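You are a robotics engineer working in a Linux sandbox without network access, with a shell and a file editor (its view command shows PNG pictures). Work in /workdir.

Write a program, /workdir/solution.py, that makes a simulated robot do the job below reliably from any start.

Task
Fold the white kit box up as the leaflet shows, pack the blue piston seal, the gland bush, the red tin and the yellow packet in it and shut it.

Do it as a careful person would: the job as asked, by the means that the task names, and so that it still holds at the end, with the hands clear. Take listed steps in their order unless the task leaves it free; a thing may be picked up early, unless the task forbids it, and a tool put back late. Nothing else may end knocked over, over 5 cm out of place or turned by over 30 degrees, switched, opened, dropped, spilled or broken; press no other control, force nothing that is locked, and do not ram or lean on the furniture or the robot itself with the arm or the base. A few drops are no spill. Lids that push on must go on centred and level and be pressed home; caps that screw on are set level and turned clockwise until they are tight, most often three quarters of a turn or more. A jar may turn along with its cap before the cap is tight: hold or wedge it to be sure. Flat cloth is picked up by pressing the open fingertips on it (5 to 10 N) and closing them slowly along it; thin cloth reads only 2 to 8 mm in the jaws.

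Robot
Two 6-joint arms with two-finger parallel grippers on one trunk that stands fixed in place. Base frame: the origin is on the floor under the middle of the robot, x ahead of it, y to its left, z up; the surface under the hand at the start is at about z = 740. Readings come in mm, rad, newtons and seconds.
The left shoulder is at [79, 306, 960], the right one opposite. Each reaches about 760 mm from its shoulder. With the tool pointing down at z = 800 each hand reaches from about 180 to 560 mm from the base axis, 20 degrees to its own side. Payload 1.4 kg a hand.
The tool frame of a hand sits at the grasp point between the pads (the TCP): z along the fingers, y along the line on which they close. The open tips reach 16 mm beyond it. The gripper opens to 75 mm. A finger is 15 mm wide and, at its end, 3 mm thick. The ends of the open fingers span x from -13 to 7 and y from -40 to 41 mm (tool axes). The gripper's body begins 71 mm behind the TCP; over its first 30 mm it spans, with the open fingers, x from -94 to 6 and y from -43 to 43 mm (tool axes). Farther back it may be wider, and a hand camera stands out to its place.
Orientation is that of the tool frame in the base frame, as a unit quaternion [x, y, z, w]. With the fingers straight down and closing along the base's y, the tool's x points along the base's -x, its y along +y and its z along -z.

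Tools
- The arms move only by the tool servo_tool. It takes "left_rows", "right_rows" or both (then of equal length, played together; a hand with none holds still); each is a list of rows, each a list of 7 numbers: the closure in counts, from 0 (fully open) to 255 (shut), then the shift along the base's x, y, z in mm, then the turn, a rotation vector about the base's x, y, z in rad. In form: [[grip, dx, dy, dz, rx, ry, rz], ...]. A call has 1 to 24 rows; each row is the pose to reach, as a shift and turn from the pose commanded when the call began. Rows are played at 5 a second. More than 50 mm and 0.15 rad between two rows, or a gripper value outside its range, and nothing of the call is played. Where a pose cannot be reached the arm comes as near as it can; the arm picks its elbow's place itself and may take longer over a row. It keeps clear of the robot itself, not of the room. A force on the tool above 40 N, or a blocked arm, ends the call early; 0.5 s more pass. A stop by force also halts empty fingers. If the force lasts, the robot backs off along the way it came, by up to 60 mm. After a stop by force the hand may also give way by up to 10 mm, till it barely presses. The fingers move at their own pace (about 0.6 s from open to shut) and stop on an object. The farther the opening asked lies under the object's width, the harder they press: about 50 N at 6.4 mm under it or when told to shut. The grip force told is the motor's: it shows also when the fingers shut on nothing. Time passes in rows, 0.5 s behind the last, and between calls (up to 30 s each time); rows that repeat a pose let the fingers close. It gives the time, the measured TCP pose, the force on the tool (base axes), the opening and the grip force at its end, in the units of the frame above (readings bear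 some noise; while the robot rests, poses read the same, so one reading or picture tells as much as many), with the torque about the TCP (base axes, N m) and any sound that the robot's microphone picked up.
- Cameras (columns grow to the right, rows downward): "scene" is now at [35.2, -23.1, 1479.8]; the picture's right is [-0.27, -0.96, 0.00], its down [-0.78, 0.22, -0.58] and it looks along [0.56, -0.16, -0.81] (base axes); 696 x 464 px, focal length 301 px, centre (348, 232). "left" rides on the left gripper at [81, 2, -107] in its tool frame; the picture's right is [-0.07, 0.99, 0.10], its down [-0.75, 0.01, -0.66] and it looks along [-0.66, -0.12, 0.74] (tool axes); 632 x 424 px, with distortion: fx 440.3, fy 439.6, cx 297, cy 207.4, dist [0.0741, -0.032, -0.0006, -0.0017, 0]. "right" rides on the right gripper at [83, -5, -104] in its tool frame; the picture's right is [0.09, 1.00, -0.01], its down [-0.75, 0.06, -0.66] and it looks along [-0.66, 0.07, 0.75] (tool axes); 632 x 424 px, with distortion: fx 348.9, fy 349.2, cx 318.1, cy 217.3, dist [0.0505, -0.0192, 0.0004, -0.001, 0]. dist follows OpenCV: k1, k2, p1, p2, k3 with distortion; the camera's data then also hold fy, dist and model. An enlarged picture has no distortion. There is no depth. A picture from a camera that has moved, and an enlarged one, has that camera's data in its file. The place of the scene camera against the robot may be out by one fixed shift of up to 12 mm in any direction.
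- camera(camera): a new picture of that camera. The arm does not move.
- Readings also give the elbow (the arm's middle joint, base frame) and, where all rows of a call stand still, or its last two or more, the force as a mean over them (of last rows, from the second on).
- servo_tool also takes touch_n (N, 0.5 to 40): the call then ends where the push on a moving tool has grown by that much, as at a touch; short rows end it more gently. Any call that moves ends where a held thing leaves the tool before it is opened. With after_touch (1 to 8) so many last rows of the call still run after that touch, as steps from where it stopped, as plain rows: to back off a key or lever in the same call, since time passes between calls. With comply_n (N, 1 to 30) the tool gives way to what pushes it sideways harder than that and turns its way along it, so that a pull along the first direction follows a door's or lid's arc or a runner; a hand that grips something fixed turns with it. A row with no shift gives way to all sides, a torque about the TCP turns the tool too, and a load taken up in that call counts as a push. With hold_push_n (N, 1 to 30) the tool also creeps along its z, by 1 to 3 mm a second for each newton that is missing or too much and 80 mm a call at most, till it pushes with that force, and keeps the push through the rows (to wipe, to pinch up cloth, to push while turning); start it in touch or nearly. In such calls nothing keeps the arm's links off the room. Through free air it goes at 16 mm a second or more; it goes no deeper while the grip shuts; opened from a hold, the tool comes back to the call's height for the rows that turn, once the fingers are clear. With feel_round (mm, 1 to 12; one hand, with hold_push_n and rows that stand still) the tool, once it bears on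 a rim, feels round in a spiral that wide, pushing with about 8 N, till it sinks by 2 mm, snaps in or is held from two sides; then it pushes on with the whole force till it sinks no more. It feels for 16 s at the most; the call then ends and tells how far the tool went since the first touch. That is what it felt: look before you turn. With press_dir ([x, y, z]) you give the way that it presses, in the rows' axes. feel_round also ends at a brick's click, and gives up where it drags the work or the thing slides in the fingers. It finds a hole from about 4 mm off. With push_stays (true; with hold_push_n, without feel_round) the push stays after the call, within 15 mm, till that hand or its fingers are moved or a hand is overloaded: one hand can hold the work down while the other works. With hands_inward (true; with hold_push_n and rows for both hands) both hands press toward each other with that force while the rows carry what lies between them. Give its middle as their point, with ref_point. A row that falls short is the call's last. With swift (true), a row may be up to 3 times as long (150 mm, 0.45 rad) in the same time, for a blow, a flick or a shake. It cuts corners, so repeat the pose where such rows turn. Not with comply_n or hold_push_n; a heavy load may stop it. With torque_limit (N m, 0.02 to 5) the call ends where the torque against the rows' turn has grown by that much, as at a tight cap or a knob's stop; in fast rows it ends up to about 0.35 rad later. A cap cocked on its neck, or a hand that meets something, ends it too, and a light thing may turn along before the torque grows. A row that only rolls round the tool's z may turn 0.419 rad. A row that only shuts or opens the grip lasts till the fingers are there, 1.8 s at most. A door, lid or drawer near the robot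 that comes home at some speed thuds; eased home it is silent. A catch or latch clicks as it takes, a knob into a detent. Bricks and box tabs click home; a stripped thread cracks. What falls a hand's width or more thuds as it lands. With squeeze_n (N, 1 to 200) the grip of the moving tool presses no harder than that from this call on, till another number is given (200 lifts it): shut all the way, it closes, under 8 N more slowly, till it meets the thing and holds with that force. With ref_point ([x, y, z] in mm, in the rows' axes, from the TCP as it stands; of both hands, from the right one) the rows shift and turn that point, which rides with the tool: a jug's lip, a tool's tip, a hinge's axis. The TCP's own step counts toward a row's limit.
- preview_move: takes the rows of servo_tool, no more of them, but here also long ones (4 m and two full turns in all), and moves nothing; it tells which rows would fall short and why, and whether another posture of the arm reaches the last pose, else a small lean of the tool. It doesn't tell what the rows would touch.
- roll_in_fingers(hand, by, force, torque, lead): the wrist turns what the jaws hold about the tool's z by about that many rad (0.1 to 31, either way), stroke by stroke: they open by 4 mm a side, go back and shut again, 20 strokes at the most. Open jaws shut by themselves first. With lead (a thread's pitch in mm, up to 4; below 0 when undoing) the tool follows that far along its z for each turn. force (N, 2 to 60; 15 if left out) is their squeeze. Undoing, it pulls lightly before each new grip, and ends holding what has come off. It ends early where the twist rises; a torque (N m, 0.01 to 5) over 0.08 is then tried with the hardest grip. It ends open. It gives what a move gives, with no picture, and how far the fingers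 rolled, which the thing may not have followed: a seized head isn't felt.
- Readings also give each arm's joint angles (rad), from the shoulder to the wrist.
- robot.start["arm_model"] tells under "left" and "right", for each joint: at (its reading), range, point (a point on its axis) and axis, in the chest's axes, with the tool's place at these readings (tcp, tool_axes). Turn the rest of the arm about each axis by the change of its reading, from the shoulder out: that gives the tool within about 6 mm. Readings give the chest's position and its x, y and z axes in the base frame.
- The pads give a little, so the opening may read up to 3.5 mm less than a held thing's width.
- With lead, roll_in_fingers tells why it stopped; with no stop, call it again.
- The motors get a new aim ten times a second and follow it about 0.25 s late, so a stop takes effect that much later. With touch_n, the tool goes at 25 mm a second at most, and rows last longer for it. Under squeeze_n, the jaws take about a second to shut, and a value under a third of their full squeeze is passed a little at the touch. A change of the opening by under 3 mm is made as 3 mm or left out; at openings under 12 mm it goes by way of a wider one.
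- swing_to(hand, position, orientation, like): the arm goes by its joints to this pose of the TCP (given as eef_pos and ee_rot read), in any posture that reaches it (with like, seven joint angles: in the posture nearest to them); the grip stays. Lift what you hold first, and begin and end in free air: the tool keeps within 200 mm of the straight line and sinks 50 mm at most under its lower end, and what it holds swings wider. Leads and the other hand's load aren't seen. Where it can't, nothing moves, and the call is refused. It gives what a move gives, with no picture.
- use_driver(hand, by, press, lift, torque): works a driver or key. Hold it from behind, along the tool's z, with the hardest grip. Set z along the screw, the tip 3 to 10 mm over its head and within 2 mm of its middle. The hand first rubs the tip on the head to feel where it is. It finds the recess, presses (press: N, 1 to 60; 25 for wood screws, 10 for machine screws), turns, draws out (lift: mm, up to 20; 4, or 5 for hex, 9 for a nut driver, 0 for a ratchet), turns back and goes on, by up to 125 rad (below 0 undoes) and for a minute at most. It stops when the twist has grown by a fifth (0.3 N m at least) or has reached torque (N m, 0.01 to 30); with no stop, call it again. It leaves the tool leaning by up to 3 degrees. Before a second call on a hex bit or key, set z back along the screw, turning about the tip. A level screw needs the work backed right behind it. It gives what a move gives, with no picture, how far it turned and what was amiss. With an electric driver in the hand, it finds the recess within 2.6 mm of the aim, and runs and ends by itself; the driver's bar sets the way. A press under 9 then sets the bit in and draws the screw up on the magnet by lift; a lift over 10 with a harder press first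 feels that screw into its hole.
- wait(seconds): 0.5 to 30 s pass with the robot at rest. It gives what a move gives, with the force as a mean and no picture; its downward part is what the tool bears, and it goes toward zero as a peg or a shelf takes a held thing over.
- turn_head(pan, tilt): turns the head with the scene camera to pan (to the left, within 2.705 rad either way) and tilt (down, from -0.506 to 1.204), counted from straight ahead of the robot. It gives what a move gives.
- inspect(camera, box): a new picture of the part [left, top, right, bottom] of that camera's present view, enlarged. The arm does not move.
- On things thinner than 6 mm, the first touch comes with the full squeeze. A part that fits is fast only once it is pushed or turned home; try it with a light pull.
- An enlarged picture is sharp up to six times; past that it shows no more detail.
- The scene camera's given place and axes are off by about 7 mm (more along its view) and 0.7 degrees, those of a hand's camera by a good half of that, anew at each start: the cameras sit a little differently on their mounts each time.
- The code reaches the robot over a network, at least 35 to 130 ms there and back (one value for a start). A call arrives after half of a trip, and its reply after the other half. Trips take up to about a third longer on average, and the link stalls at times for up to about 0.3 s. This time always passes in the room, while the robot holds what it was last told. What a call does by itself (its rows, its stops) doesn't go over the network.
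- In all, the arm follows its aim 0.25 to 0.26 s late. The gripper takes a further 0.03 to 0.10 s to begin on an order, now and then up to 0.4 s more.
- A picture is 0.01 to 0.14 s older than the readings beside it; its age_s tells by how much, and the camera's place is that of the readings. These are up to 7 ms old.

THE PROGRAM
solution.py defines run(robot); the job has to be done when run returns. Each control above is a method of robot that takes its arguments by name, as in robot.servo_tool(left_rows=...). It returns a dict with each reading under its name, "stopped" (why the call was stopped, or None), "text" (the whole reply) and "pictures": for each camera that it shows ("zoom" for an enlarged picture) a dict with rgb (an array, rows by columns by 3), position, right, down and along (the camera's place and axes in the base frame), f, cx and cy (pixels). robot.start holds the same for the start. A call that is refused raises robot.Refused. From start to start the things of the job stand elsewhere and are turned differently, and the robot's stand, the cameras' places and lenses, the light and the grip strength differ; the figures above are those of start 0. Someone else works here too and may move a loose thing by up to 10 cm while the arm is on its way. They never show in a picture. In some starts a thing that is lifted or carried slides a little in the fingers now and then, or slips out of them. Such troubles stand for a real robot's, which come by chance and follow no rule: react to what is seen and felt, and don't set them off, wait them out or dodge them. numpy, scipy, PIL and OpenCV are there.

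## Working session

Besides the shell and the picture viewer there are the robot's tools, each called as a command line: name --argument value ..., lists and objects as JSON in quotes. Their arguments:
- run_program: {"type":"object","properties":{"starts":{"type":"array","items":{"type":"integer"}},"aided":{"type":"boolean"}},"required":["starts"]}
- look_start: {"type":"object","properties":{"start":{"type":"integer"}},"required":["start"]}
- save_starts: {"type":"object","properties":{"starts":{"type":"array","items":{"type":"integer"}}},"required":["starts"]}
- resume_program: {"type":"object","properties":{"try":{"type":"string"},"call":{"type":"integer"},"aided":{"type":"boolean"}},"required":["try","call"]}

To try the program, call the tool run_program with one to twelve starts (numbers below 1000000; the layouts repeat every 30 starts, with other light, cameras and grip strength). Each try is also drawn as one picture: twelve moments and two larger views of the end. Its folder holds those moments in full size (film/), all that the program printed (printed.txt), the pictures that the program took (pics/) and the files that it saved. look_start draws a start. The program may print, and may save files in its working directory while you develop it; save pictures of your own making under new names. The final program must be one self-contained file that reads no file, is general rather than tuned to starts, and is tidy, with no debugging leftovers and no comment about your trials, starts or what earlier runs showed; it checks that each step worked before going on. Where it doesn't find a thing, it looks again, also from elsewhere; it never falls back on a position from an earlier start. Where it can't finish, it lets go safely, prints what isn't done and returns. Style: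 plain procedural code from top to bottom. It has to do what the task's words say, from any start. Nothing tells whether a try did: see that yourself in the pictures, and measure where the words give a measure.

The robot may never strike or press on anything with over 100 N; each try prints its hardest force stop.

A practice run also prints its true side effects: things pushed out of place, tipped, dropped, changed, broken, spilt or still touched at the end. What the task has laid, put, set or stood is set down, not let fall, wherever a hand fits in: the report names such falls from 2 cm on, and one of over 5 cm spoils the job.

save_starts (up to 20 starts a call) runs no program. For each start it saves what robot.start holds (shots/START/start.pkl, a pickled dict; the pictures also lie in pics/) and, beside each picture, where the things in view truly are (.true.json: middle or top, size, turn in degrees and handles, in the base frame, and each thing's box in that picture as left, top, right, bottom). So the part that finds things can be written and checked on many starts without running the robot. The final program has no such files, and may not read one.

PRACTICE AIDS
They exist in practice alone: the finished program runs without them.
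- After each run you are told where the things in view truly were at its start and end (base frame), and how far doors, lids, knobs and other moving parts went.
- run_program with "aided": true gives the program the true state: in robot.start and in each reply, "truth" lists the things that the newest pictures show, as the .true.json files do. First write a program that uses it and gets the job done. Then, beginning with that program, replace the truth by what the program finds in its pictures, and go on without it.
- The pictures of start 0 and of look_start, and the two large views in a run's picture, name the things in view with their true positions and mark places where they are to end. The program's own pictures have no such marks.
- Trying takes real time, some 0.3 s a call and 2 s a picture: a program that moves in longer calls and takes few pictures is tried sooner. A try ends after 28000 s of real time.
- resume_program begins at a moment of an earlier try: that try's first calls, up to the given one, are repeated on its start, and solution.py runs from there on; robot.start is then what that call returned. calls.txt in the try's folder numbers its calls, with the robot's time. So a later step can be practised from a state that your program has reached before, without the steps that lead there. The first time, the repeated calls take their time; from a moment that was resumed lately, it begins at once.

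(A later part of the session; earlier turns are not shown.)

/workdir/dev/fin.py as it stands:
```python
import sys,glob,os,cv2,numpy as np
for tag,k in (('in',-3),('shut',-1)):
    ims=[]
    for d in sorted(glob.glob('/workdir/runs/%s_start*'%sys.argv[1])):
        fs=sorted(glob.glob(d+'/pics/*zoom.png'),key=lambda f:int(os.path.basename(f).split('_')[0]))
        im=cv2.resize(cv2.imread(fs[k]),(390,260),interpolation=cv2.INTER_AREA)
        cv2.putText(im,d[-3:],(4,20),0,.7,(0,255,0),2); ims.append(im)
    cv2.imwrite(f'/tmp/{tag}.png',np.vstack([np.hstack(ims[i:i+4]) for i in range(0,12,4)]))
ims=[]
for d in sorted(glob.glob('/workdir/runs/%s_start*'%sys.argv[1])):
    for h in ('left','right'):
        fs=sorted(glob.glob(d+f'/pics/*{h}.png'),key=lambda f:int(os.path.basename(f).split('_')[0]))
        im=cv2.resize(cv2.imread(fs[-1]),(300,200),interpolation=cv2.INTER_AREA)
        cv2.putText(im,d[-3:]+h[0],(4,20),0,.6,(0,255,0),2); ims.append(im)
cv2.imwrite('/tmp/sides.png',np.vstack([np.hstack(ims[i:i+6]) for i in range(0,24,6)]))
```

View /tmp/in.png

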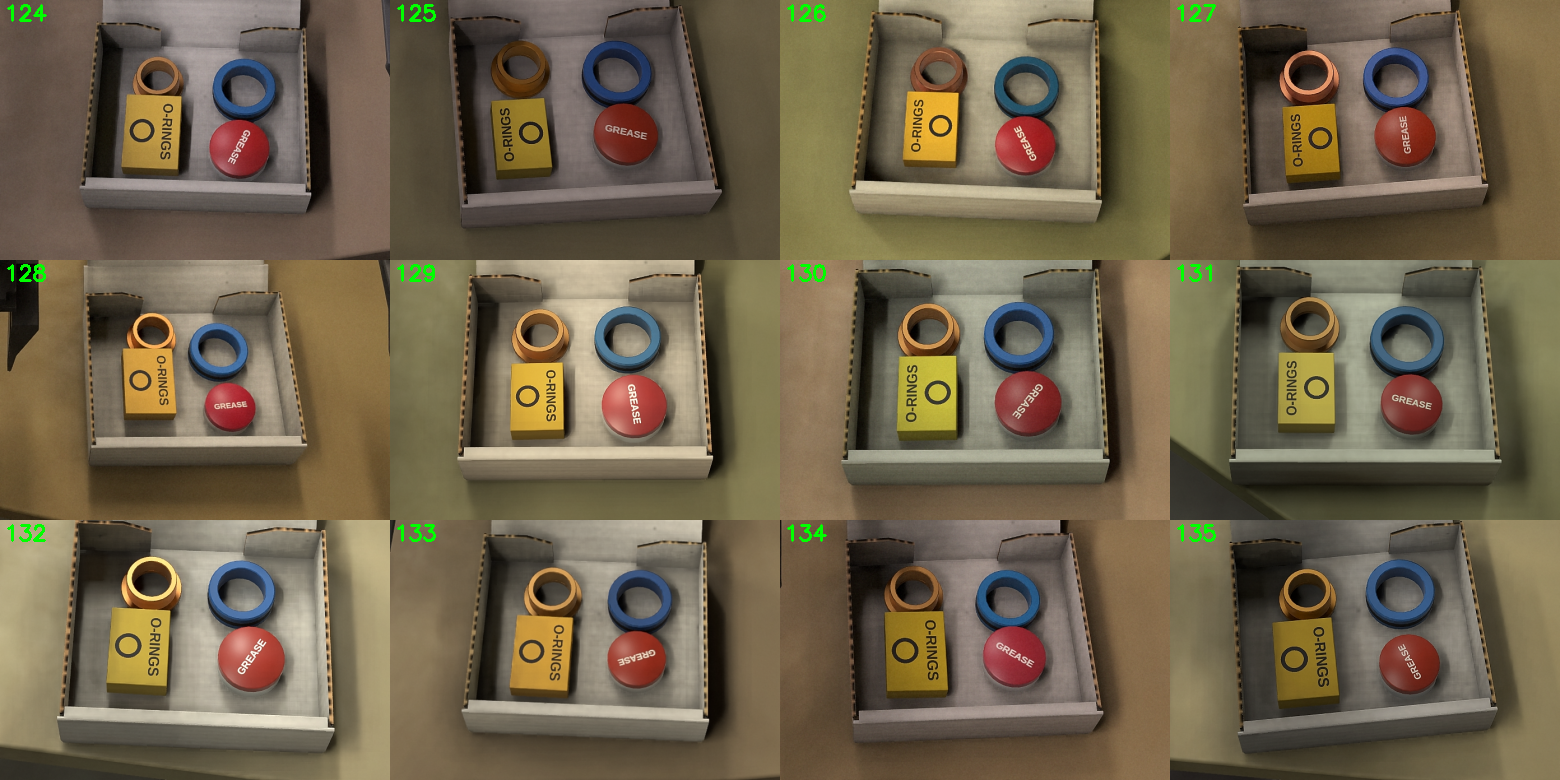

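View /tmp/shut.png

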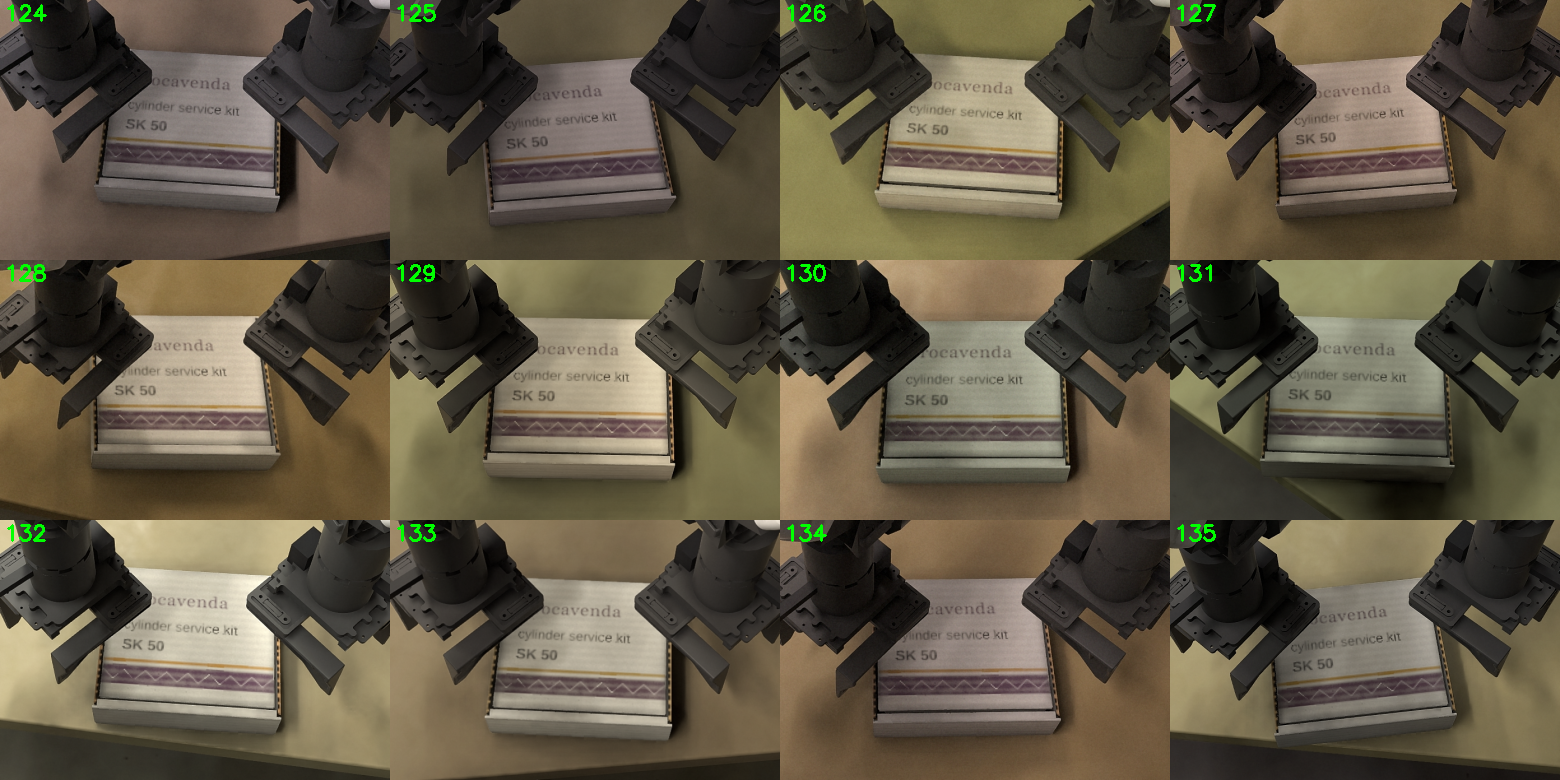

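View /tmp/sides.png

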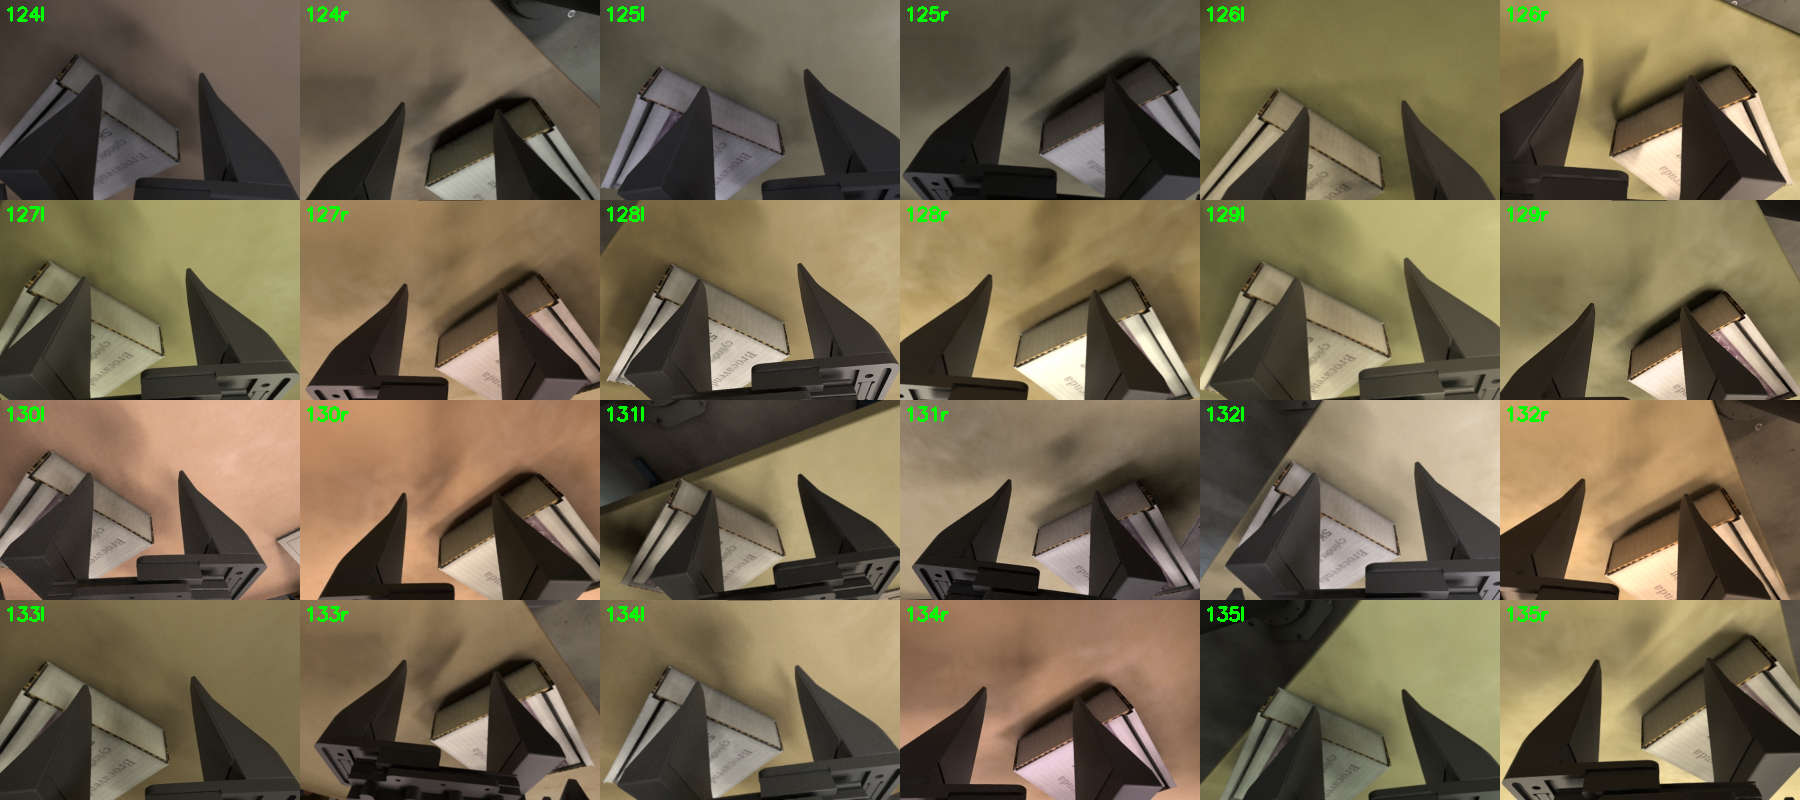

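run_program --starts '[136,137,138,139,140,141,142,143,144]'

```text
start 136: the program ran to its end; ended at 764 s after 858 calls; force stops 0; side effects: none; picture: runs/113_start136/film.png
truly, at the start (base frame, mm): white kit box middle [361.0, 7.0, 735.0], turned -92.0 degrees; blue piston seal middle [283.0, 229.0, 742.0], turned 62.0 degrees; white kit box inside top [363.0, 7.0, 737.0], turned -92.0 degrees; gland bush middle [517.0, 226.0, 742.0], turned -103.0 degrees; red tin middle [344.0, -291.0, 743.0], turned -123.0 degrees; yellow packet middle [295.0, -184.0, 743.0], turned -99.0 degrees; white kit box right front ear middle [257.0, -98.0, 735.0], turned to -0.0 degrees (shut 90.0, open 0.0); white kit box right side middle [357.0, -102.0, 735.0], turned to 0.0 degrees (shut 90.0, open 0.0); white kit box left front ear middle [266.0, 120.0, 735.0], turned to -0.0 degrees (shut 90.0, open 0.0); white kit box left side middle [365.0, 116.0, 735.0], turned to 0.0 degrees (shut 90.0, open 0.0); white kit box front wall middle [264.0, 11.0, 735.0], turned to -0.0 degrees (shut 90.0, open 0.0); white kit box wall top middle [238.0, 12.0, 735.0], turned to -0.0 degrees (shut 90.0, open 0.0); white kit box right back ear middle [453.0, -106.0, 735.0], turned to 0.0 degrees (shut 90.0, open 0.0); white kit box inner wall middle [213.0, 13.0, 735.0], turned to 0.0 degrees (shut 90.0, open 0.0); white kit box left back ear middle [461.0, 112.0, 735.0], turned to 0.0 degrees (shut 90.0, open 0.0); white kit box back wall middle [458.0, 3.0, 735.0], turned to -0.0 degrees (shut 90.0, open 0.0)
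truly, at the end (base frame, mm): white kit box middle [343.0, -10.0, 735.0], turned -88.0 degrees; white kit box inside top [344.0, -10.0, 737.0], turned -88.0 degrees
truly, parts that move: white kit box right front ear turns from 90 (shut) to 0 (open) degrees: -0 at the start, -78.3 to 172 on the way, 89.6 at the end; white kit box right side turns from 90 (shut) to 0 (open) degrees: 0 at the start, 0 to 161 on the way, 89.4 at the end; white kit box left front ear turns from 90 (shut) to 0 (open) degrees: -0 at the start, -78.3 to 172 on the way, 89.6 at the end; white kit box left side turns from 90 (shut) to 0 (open) degrees: 0 at the start, 0 to 160.9 on the way, 90.3 at the end; white kit box front wall turns from 90 (shut) to 0 (open) degrees: -0 at the start, -0 to 90.6 on the way, 89.3 at the end; white kit box wall top turns from 90 (shut) to 0 (open) degrees: -0 at the start, -0 to 97.8 on the way, 87.5 at the end; white kit box right back ear turns from 90 (shut) to 0 (open) degrees: 0 at the start, -78.3 to 172 on the way, 89.3 at the end; white kit box inner wall turns from 90 (shut) to 0 (open) degrees: 0 at the start, -8.6 to 108.2 on the way, 91.6 at the end
carry_in: the yellow packet is not in the jaws
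The box is folded, packed and shut.

start 137: the program ran to its end; ended at 811 s after 892 calls; force stops 0; side effects: none; picture: runs/113_start137/film.png
truly, at the start (base frame, mm): white kit box middle [394.0, -47.0, 732.0], turned -108.0 degrees; blue piston seal middle [377.0, -275.0, 739.0], turned -141.0 degrees; white kit box inside top [396.0, -48.0, 733.0], turned -108.0 degrees; gland bush middle [367.0, 194.0, 739.0], turned 61.0 degrees; red tin middle [480.0, 137.0, 740.0], turned -126.0 degrees; yellow packet middle [298.0, -251.0, 740.0], turned 111.0 degrees; white kit box left front ear middle [333.0, 87.0, 732.0], turned to -0.0 degrees (shut 90.0, open 0.0); white kit box left side middle [427.0, 57.0, 732.0], turned to 0.0 degrees (shut 90.0, open 0.0); white kit box right front ear middle [267.0, -121.0, 732.0], turned to -0.0 degrees (shut 90.0, open 0.0); white kit box right side middle [362.0, -151.0, 732.0], turned to 0.0 degrees (shut 90.0, open 0.0); white kit box front wall middle [302.0, -18.0, 732.0], turned to -0.0 degrees (shut 90.0, open 0.0); white kit box wall top middle [277.0, -10.0, 732.0], turned to -0.0 degrees (shut 90.0, open 0.0); white kit box inner wall middle [253.0, -3.0, 732.0], turned to 0.0 degrees (shut 90.0, open 0.0); white kit box left back ear middle [519.0, 28.0, 732.0], turned to 0.0 degrees (shut 90.0, open 0.0); white kit box right back ear middle [453.0, -180.0, 732.0], turned to 0.0 degrees (shut 90.0, open 0.0); white kit box back wall middle [487.0, -76.0, 732.0], turned to -0.0 degrees (shut 90.0, open 0.0)
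truly, at the end (base frame, mm): white kit box middle [326.0, 8.0, 732.0], turned -87.0 degrees; white kit box inside top [328.0, 8.0, 733.0], turned -87.0 degrees
truly, parts that move: white kit box left front ear turns from 90 (shut) to 0 (open) degrees: -0 at the start, -77.5 to 172 on the way, 89.6 at the end; white kit box left side turns from 90 (shut) to 0 (open) degrees: 0 at the start, 0 to 160.6 on the way, 91.5 at the end; white kit box right front ear turns from 90 (shut) to 0 (open) degrees: -0 at the start, -78.6 to 172 on the way, 89.6 at the end; white kit box right side turns from 90 (shut) to 0 (open) degrees: 0 at the start, 0 to 161 on the way, 90.1 at the end; white kit box front wall turns from 90 (shut) to 0 (open) degrees: -0 at the start, -0.1 to 90.6 on the way, 89.4 at the end; white kit box wall top turns from 90 (shut) to 0 (open) degrees: -0 at the start, -0 to 97.9 on the way, 85.4 at the end; white kit box inner wall turns from 90 (shut) to 0 (open) degrees: 0 at the start, -2.4 to 109.4 on the way, 93.7 at the end; white kit box left back ear turns from 90 (shut) to 0 (open) degrees: 0 at the start, -77.5 to 172 on the way, 89.5 at the end
The box is folded, packed and shut.

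start 138: the program ran to its end; ended at 777 s after 865 calls; force stops 0; side effects: none; picture: runs/113_start138/film.png
truly, at the start (base frame, mm): white kit box middle [430.0, -151.0, 745.0], turned -111.0 degrees; blue piston seal middle [495.0, 230.0, 751.0], turned 166.0 degrees; white kit box inside top [432.0, -151.0, 746.0], turned -111.0 degrees; gland bush middle [384.0, -326.0, 752.0], turned -167.0 degrees; red tin middle [427.0, -393.0, 752.0], turned -58.0 degrees; yellow packet middle [304.0, 177.0, 752.0], turned 83.0 degrees; white kit box left front ear middle [377.0, -13.0, 745.0], turned to -0.0 degrees (shut 90.0, open 0.0); white kit box inner wall middle [292.0, -97.0, 745.0], turned to 0.0 degrees (shut 90.0, open 0.0); white kit box wall top middle [316.0, -106.0, 745.0], turned to -0.0 degrees (shut 90.0, open 0.0); white kit box front wall middle [340.0, -115.0, 745.0], turned to -0.0 degrees (shut 90.0, open 0.0); white kit box left side middle [470.0, -49.0, 745.0], turned to 0.0 degrees (shut 90.0, open 0.0); white kit box right front ear middle [298.0, -216.0, 745.0], turned to -0.0 degrees (shut 90.0, open 0.0); white kit box left back ear middle [560.0, -84.0, 745.0], turned to 0.0 degrees (shut 90.0, open 0.0); white kit box right side middle [391.0, -252.0, 745.0], turned to 0.0 degrees (shut 90.0, open 0.0); white kit box back wall middle [521.0, -186.0, 745.0], turned to -0.0 degrees (shut 90.0, open 0.0)
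truly, at the end (base frame, mm): white kit box middle [334.0, -54.0, 745.0], turned -90.0 degrees; white kit box inside top [335.0, -54.0, 746.0], turned -90.0 degrees
truly, parts that move: white kit box left front ear turns from 90 (shut) to 0 (open) degrees: -0 at the start, -78.5 to 172 on the way, 89.6 at the end; white kit box inner wall turns from 90 (shut) to 0 (open) degrees: 0 at the start, -7.6 to 109.3 on the way, 94.9 at the end; white kit box wall top turns from 90 (shut) to 0 (open) degrees: -0 at the start, -0.5 to 98 on the way, 84.2 at the end; white kit box front wall turns from 90 (shut) to 0 (open) degrees: -0 at the start, -0 to 90.6 on the way, 89.4 at the end; white kit box left side turns from 90 (shut) to 0 (open) degrees: 0 at the start, 0 to 161 on the way, 89.6 at the end; white kit box right front ear turns from 90 (shut) to 0 (open) degrees: -0 at the start, -78.9 to 172 on the way, 89.6 at the end; white kit box left back ear turns from 90 (shut) to 0 (open) degrees: 0 at the start, -78.5 to 172 on the way, 89.4 at the end; white kit box right side turns from 90 (shut) to 0 (open) degrees: 0 at the start, 0 to 161.3 on the way, 89.7 at the end
The box is folded, packed and shut.

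start 139: the program ran to its end; ended at 818 s after 909 calls; force stops 0; side effects: none; picture: runs/113_start139/film.png
truly, at the start (base frame, mm): white kit box middle [507.0, -129.0, 746.0], turned -120.0 degrees; blue piston seal middle [487.0, 108.0, 752.0], turned -118.0 degrees; white kit box inside top [508.0, -130.0, 747.0], turned -120.0 degrees; gland bush middle [387.0, 191.0, 753.0], turned 19.0 degrees; red tin middle [445.0, -426.0, 753.0], turned 14.0 degrees; yellow packet middle [306.0, -287.0, 753.0], turned 54.0 degrees; white kit box right front ear middle [366.0, -173.0, 746.0], turned to -0.0 degrees (shut 90.0, open 0.0); white kit box right side middle [452.0, -223.0, 746.0], turned to 0.0 degrees (shut 90.0, open 0.0); white kit box inner wall middle [379.0, -54.0, 746.0], turned to 0.0 degrees (shut 90.0, open 0.0); white kit box front wall middle [423.0, -80.0, 746.0], turned to -0.0 degrees (shut 90.0, open 0.0); white kit box wall top middle [401.0, -67.0, 746.0], turned to -0.0 degrees (shut 90.0, open 0.0); white kit box right back ear middle [535.0, -272.0, 746.0], turned to 0.0 degrees (shut 90.0, open 0.0); white kit box left front ear middle [476.0, 15.0, 746.0], turned to -0.0 degrees (shut 90.0, open 0.0); white kit box back wall middle [590.0, -178.0, 746.0], turned to -0.0 degrees (shut 90.0, open 0.0); white kit box left side middle [562.0, -35.0, 746.0], turned to 0.0 degrees (shut 90.0, open 0.0); white kit box right lid wing middle [622.0, -311.0, 746.0], turned to 0.0 degrees (shut 90.0, open 0.0)
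truly, at the end (base frame, mm): white kit box middle [328.0, -58.0, 746.0], turned -86.0 degrees; white kit box inside top [330.0, -58.0, 747.0], turned -86.0 degrees; white kit box right side middle [333.0, -144.0, 768.0], turned to 90.0 degrees (shut 90.0, open 0.0)
truly, parts that move: white kit box right front ear turns from 90 (shut) to 0 (open) degrees: -0 at the start, -78.9 to 172 on the way, 89.6 at the end; white kit box right side turns from 90 (shut) to 0 (open) degrees: 0 at the start, 0 to 161.3 on the way, 90 at the end; white kit box inner wall turns from 90 (shut) to 0 (open) degrees: 0 at the start, -3.1 to 109.8 on the way, 92.3 at the end; white kit box front wall turns from 90 (shut) to 0 (open) degrees: -0 at the start, -0.1 to 90.6 on the way, 89.4 at the end; white kit box wall top turns from 90 (shut) to 0 (open) degrees: -0 at the start, -0 to 97.6 on the way, 88.2 at the end; white kit box right back ear turns from 90 (shut) to 0 (open) degrees: 0 at the start, -78.9 to 172 on the way, 89.4 at the end; white kit box left front ear turns from 90 (shut) to 0 (open) degrees: -0 at the start, -77.9 to 172 on the way, 89.6 at the end; white kit box back wall turns from 90 (shut) to 0 (open) degrees: -0 at the start, -3.4 to 90.5 on the way, 88.1 at the end
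The box is folded, packed and shut.

start 140: the program ran to its end; ended at 808 s after 915 calls; force stops 0; side effects: none; picture: runs/113_start140/film.png
truly, at the start (base frame, mm): white kit box middle [472.0, -26.0, 749.0], turned -118.0 degrees; blue piston seal middle [434.0, 179.0, 757.0], turned -121.0 degrees; white kit box inside top [474.0, -27.0, 751.0], turned -118.0 degrees; gland bush middle [535.0, -256.0, 756.0], turned 63.0 degrees; red tin middle [524.0, 199.0, 757.0], turned 107.0 degrees; yellow packet middle [427.0, -255.0, 756.0], turned -110.0 degrees; white kit box inner wall middle [342.0, 45.0, 749.0], turned to 0.0 degrees (shut 90.0, open 0.0); white kit box wall top middle [364.0, 32.0, 749.0], turned to -0.0 degrees (shut 90.0, open 0.0); white kit box left front ear middle [437.0, 117.0, 749.0], turned to -0.0 degrees (shut 90.0, open 0.0); white kit box front wall middle [387.0, 20.0, 749.0], turned to -0.0 degrees (shut 90.0, open 0.0); white kit box right front ear middle [333.0, -75.0, 749.0], turned to -0.0 degrees (shut 90.0, open 0.0); white kit box right side middle [420.0, -122.0, 749.0], turned to 0.0 degrees (shut 90.0, open 0.0); white kit box left side middle [524.0, 70.0, 749.0], turned to 0.0 degrees (shut 90.0, open 0.0); white kit box right back ear middle [505.0, -168.0, 749.0], turned to 0.0 degrees (shut 90.0, open 0.0); white kit box back wall middle [557.0, -72.0, 749.0], turned to -0.0 degrees (shut 90.0, open 0.0); white kit box left back ear middle [609.0, 24.0, 749.0], turned to 0.0 degrees (shut 90.0, open 0.0)
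truly, at the end (base frame, mm): white kit box middle [341.0, -51.0, 749.0], turned -87.0 degrees; white kit box inside top [342.0, -51.0, 751.0], turned -87.0 degrees
truly, parts that move: white kit box inner wall turns from 90 (shut) to 0 (open) degrees: 0 at the start, -6.7 to 110.2 on the way, 93.8 at the end; white kit box wall top turns from 90 (shut) to 0 (open) degrees: -0 at the start, -0 to 97.4 on the way, 85.3 at the end; white kit box left front ear turns from 90 (shut) to 0 (open) degrees: -0 at the start, -74.1 to 172 on the way, 89.6 at the end; white kit box front wall turns from 90 (shut) to 0 (open) degrees: -0 at the start, -0.1 to 90.6 on the way, 89.4 at the end; white kit box right front ear turns from 90 (shut) to 0 (open) degrees: -0 at the start, -78.7 to 172 on the way, 89.6 at the end; white kit box right side turns from 90 (shut) to 0 (open) degrees: 0 at the start, 0 to 161.1 on the way, 89.5 at the end; white kit box left side turns from 90 (shut) to 0 (open) degrees: 0 at the start, 0 to 160.5 on the way, 89.5 at the end; white kit box right back ear turns from 90 (shut) to 0 (open) degrees: 0 at the start, -78.7 to 172 on the way, 89.5 at the end
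advance_blank: the yellow packet is not in the jaws
The box is folded, packed and shut.

start 141: the program ran to its end; ended at 934 s after 999 calls; force stops 0; side effects: none; picture: runs/113_start141/film.png
truly, at the start (base frame, mm): white kit box middle [364.0, 62.0, 736.0], turned -83.0 degrees; blue piston seal middle [416.0, -168.0, 744.0], turned 103.0 degrees; white kit box inside top [365.0, 62.0, 738.0], turned -83.0 degrees; gland bush middle [471.0, 407.0, 744.0], turned 131.0 degrees; red tin middle [321.0, -132.0, 744.0], turned 78.0 degrees; yellow packet middle [315.0, 441.0, 745.0], turned -47.0 degrees; white kit box right front ear middle [278.0, -58.0, 736.0], turned to -0.0 degrees (shut 90.0, open 0.0); white kit box front wall middle [268.0, 50.0, 736.0], turned to -0.0 degrees (shut 90.0, open 0.0); white kit box wall top middle [242.0, 47.0, 736.0], turned to -0.0 degrees (shut 90.0, open 0.0); white kit box inner wall middle [217.0, 44.0, 736.0], turned to 0.0 degrees (shut 90.0, open 0.0); white kit box right side middle [377.0, -47.0, 736.0], turned to 0.0 degrees (shut 90.0, open 0.0); white kit box left front ear middle [252.0, 158.0, 736.0], turned to -0.0 degrees (shut 90.0, open 0.0); white kit box left side middle [351.0, 170.0, 736.0], turned to 0.0 degrees (shut 90.0, open 0.0); white kit box right back ear middle [472.0, -35.0, 736.0], turned to 0.0 degrees (shut 90.0, open 0.0); white kit box back wall middle [460.0, 73.0, 736.0], turned to -0.0 degrees (shut 90.0, open 0.0); white kit box left back ear middle [446.0, 181.0, 736.0], turned to 0.0 degrees (shut 90.0, open 0.0)
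truly, at the end (base frame, mm): white kit box middle [346.0, -40.0, 736.0], turned -89.0 degrees; white kit box inside top [348.0, -40.0, 738.0], turned -89.0 degrees
truly, parts that move: white kit box right front ear turns from 90 (shut) to 0 (open) degrees: -0 at the start, -78.9 to 172 on the way, 89.6 at the end; white kit box front wall turns from 90 (shut) to 0 (open) degrees: -0 at the start, -0 to 92.2 on the way, 89.4 at the end; white kit box wall top turns from 90 (shut) to 0 (open) degrees: -0 at the start, -0.2 to 98.4 on the way, 86.4 at the end; white kit box inner wall turns from 90 (shut) to 0 (open) degrees: 0 at the start, -7.4 to 108.7 on the way, 92.7 at the end; white kit box right side turns from 90 (shut) to 0 (open) degrees: 0 at the start, 0 to 161.1 on the way, 90.4 at the end; white kit box left front ear turns from 90 (shut) to 0 (open) degrees: -0 at the start, -78.3 to 172 on the way, 89.6 at the end; white kit box left side turns from 90 (shut) to 0 (open) degrees: 0 at the start, 0 to 160.9 on the way, 90.3 at the end; white kit box right back ear turns from 90 (shut) to 0 (open) degrees: 0 at the start, -78.9 to 172 on the way, 89.4 at the end
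advance_blank: the red tin is not in the jaws
The box is folded, packed and shut.

start 142: the program ran to its end; ended at 730 s after 805 calls; force stops 0; side effects: none; picture: runs/113_start142/film.png
truly, at the start (base frame, mm): white kit box middle [340.0, -20.0, 736.0], turned -100.0 degrees; blue piston seal middle [418.0, -414.0, 742.0], turned -35.0 degrees; white kit box inside top [342.0, -20.0, 737.0], turned -100.0 degrees; gland bush middle [289.0, 243.0, 744.0], turned 32.0 degrees; red tin middle [433.0, -277.0, 743.0], turned -138.0 degrees; yellow packet middle [449.0, 254.0, 744.0], turned 166.0 degrees; white kit box left front ear middle [261.0, 105.0, 736.0], turned to -0.0 degrees (shut 90.0, open 0.0); white kit box left side middle [359.0, 88.0, 736.0], turned to 0.0 degrees (shut 90.0, open 0.0); white kit box right back ear middle [416.0, -144.0, 736.0], turned to 0.0 degrees (shut 90.0, open 0.0); white kit box right side middle [321.0, -127.0, 736.0], turned to 0.0 degrees (shut 90.0, open 0.0); white kit box front wall middle [245.0, -3.0, 736.0], turned to -0.0 degrees (shut 90.0, open 0.0); white kit box right lid wing middle [511.0, -150.0, 736.0], turned to 0.0 degrees (shut 90.0, open 0.0); white kit box left back ear middle [454.0, 71.0, 736.0], turned to 0.0 degrees (shut 90.0, open 0.0); white kit box wall top middle [219.0, 2.0, 736.0], turned to -0.0 degrees (shut 90.0, open 0.0); white kit box inner wall middle [194.0, 6.0, 736.0], turned to -0.0 degrees (shut 90.0, open 0.0); white kit box back wall middle [435.0, -36.0, 736.0], turned to -0.0 degrees (shut 90.0, open 0.0)
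truly, at the end (base frame, mm): white kit box middle [338.0, -28.0, 736.0], turned -88.0 degrees; white kit box inside top [339.0, -28.0, 737.0], turned -88.0 degrees
truly, parts that move: white kit box left front ear turns from 90 (shut) to 0 (open) degrees: -0 at the start, -78.3 to 172 on the way, 89.6 at the end; white kit box left side turns from 90 (shut) to 0 (open) degrees: 0 at the start, 0 to 160.9 on the way, 90.3 at the end; white kit box right back ear turns from 90 (shut) to 0 (open) degrees: 0 at the start, -77.2 to 172 on the way, 89.4 at the end; white kit box right side turns from 90 (shut) to 0 (open) degrees: 0 at the start, 0 to 160.6 on the way, 89.6 at the end; white kit box front wall turns from 90 (shut) to 0 (open) degrees: -0 at the start, -0 to 90.6 on the way, 89.4 at the end; white kit box right lid wing turns from 90 (shut) to 0 (open) degrees: 0 at the start, -2.3 to 172 on the way, 92.1 at the end; white kit box left back ear turns from 90 (shut) to 0 (open) degrees: 0 at the start, -78.3 to 172 on the way, 89.5 at the end; white kit box wall top turns from 90 (shut) to 0 (open) degrees: -0 at the start, -0 to 97.8 on the way, 87.9 at the end
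The box is folded, packed and shut.

start 143: the program ran to its end; ended at 882 s after 943 calls; force stops 0; side effects: none; picture: runs/113_start143/film.png
truly, at the start (base frame, mm): white kit box middle [424.0, 54.0, 739.0], turned -146.0 degrees; blue piston seal middle [240.0, 243.0, 746.0], turned 177.0 degrees; white kit box inside top [425.0, 53.0, 740.0], turned -146.0 degrees; gland bush middle [301.0, -307.0, 746.0], turned 90.0 degrees; red tin middle [413.0, 280.0, 746.0], turned 40.0 degrees; yellow packet middle [341.0, -161.0, 747.0], turned -153.0 degrees; white kit box right side middle [333.0, -7.0, 739.0], turned to 0.0 degrees (shut 90.0, open 0.0); white kit box right back ear middle [387.0, -86.0, 739.0], turned to 0.0 degrees (shut 90.0, open 0.0); white kit box right lid wing middle [448.0, -160.0, 739.0], turned to 0.0 degrees (shut 90.0, open 0.0); white kit box right front ear middle [278.0, 76.0, 739.0], turned to -0.0 degrees (shut 90.0, open 0.0); white kit box back wall middle [478.0, -26.0, 739.0], turned to -0.0 degrees (shut 90.0, open 0.0); white kit box inner wall middle [341.0, 177.0, 739.0], turned to 0.0 degrees (shut 90.0, open 0.0); white kit box wall top middle [356.0, 156.0, 739.0], turned to -0.0 degrees (shut 90.0, open 0.0); white kit box front wall middle [370.0, 135.0, 739.0], turned to -0.0 degrees (shut 90.0, open 0.0); white kit box lid middle [529.0, -102.0, 739.0], turned to 0.0 degrees (shut 90.0, open 0.0); white kit box left front ear middle [459.0, 197.0, 739.0], turned to -0.0 degrees (shut 90.0, open 0.0)
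truly, at the end (base frame, mm): white kit box middle [333.0, -6.0, 739.0], turned -83.0 degrees; white kit box inside top [335.0, -6.0, 740.0], turned -83.0 degrees
truly, parts that move: white kit box right side turns from 90 (shut) to 0 (open) degrees: 0 at the start, 0 to 161.4 on the way, 90.1 at the end; white kit box right back ear turns from 90 (shut) to 0 (open) degrees: 0 at the start, -78.9 to 172 on the way, 89.4 at the end; white kit box right lid wing turns from 90 (shut) to 0 (open) degrees: 0 at the start, -0.7 to 172 on the way, 94.7 at the end; white kit box right front ear turns from 90 (shut) to 0 (open) degrees: -0 at the start, -78.9 to 172 on the way, 89.6 at the end; white kit box back wall turns from 90 (shut) to 0 (open) degrees: -0 at the start, -0.7 to 90.5 on the way, 89.9 at the end; white kit box inner wall turns from 90 (shut) to 0 (open) degrees: 0 at the start, -9.5 to 109.7 on the way, 95.7 at the end; white kit box wall top turns from 90 (shut) to 0 (open) degrees: -0 at the start, -0.3 to 98.2 on the way, 83.4 at the end; white kit box front wall turns from 90 (shut) to 0 (open) degrees: -0 at the start, -0 to 90.6 on the way, 89.4 at the end
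lift_front: stopped in row 1 (left hand): the arm was blocked; the commanded pose is now the measured one
The box is folded, packed and shut.

start 144: the program ran to its end; ended at 892 s after 1008 calls; force stops 0; side effects: none; picture: runs/113_start144/film.png
truly, at the start (base frame, mm): white kit box middle [436.0, 140.0, 737.0], turned -72.0 degrees; blue piston seal middle [426.0, 407.0, 745.0], turned -107.0 degrees; white kit box inside top [438.0, 141.0, 739.0], turned -72.0 degrees; gland bush middle [540.0, -82.0, 745.0], turned 10.0 degrees; red tin middle [683.0, -3.0, 745.0], turned 155.0 degrees; yellow packet middle [521.0, 332.0, 745.0], turned 76.0 degrees; white kit box left side middle [403.0, 244.0, 737.0], turned to 0.0 degrees (shut 90.0, open 0.0); white kit box left front ear middle [309.0, 214.0, 737.0], turned to -0.0 degrees (shut 90.0, open 0.0); white kit box left back ear middle [495.0, 273.0, 737.0], turned to 0.0 degrees (shut 90.0, open 0.0); leaflet middle [690.0, 560.0, 869.0], turned -71.0 degrees
truly, at the end (base frame, mm): white kit box middle [339.0, 12.0, 737.0], turned -89.0 degrees; white kit box inside top [341.0, 12.0, 739.0], turned -89.0 degrees
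truly, parts that move: white kit box left side turns from 90 (shut) to 0 (open) degrees: 0 at the start, 0 to 161.1 on the way, 90.2 at the end; white kit box left front ear turns from 90 (shut) to 0 (open) degrees: -0 at the start, -78.9 to 172 on the way, 89.6 at the end; white kit box left back ear turns from 90 (shut) to 0 (open) degrees: 0 at the start, -78.9 to 172 on the way, 89.4 at the end; white kit box front wall turns from 90 (shut) to 0 (open) degrees: -0 at the start, -0 to 90.6 on the way, 89.4 at the end; white kit box wall top turns from 90 (shut) to 0 (open) degrees: -0 at the start, -0 to 97.5 on the way, 92.5 at the end; white kit box inner wall turns from 90 (shut) to 0 (open) degrees: 0 at the start, -7.2 to 110.3 on the way, 86.6 at the end; white kit box left lid wing turns from 90 (shut) to 0 (open) degrees: 0 at the start, -0.3 to 172 on the way, 94.6 at the end; white kit box back wall turns from 90 (shut) to 0 (open) degrees: -0 at the start, -0.9 to 90.5 on the way, 90.4 at the end
advance_blank: the gland bush is not in the jaws
The box is folded, packed and shut.
```

```bash
cd /workdir; cmp solution.py dev/good_112.py && echo same
```

```text
same
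```

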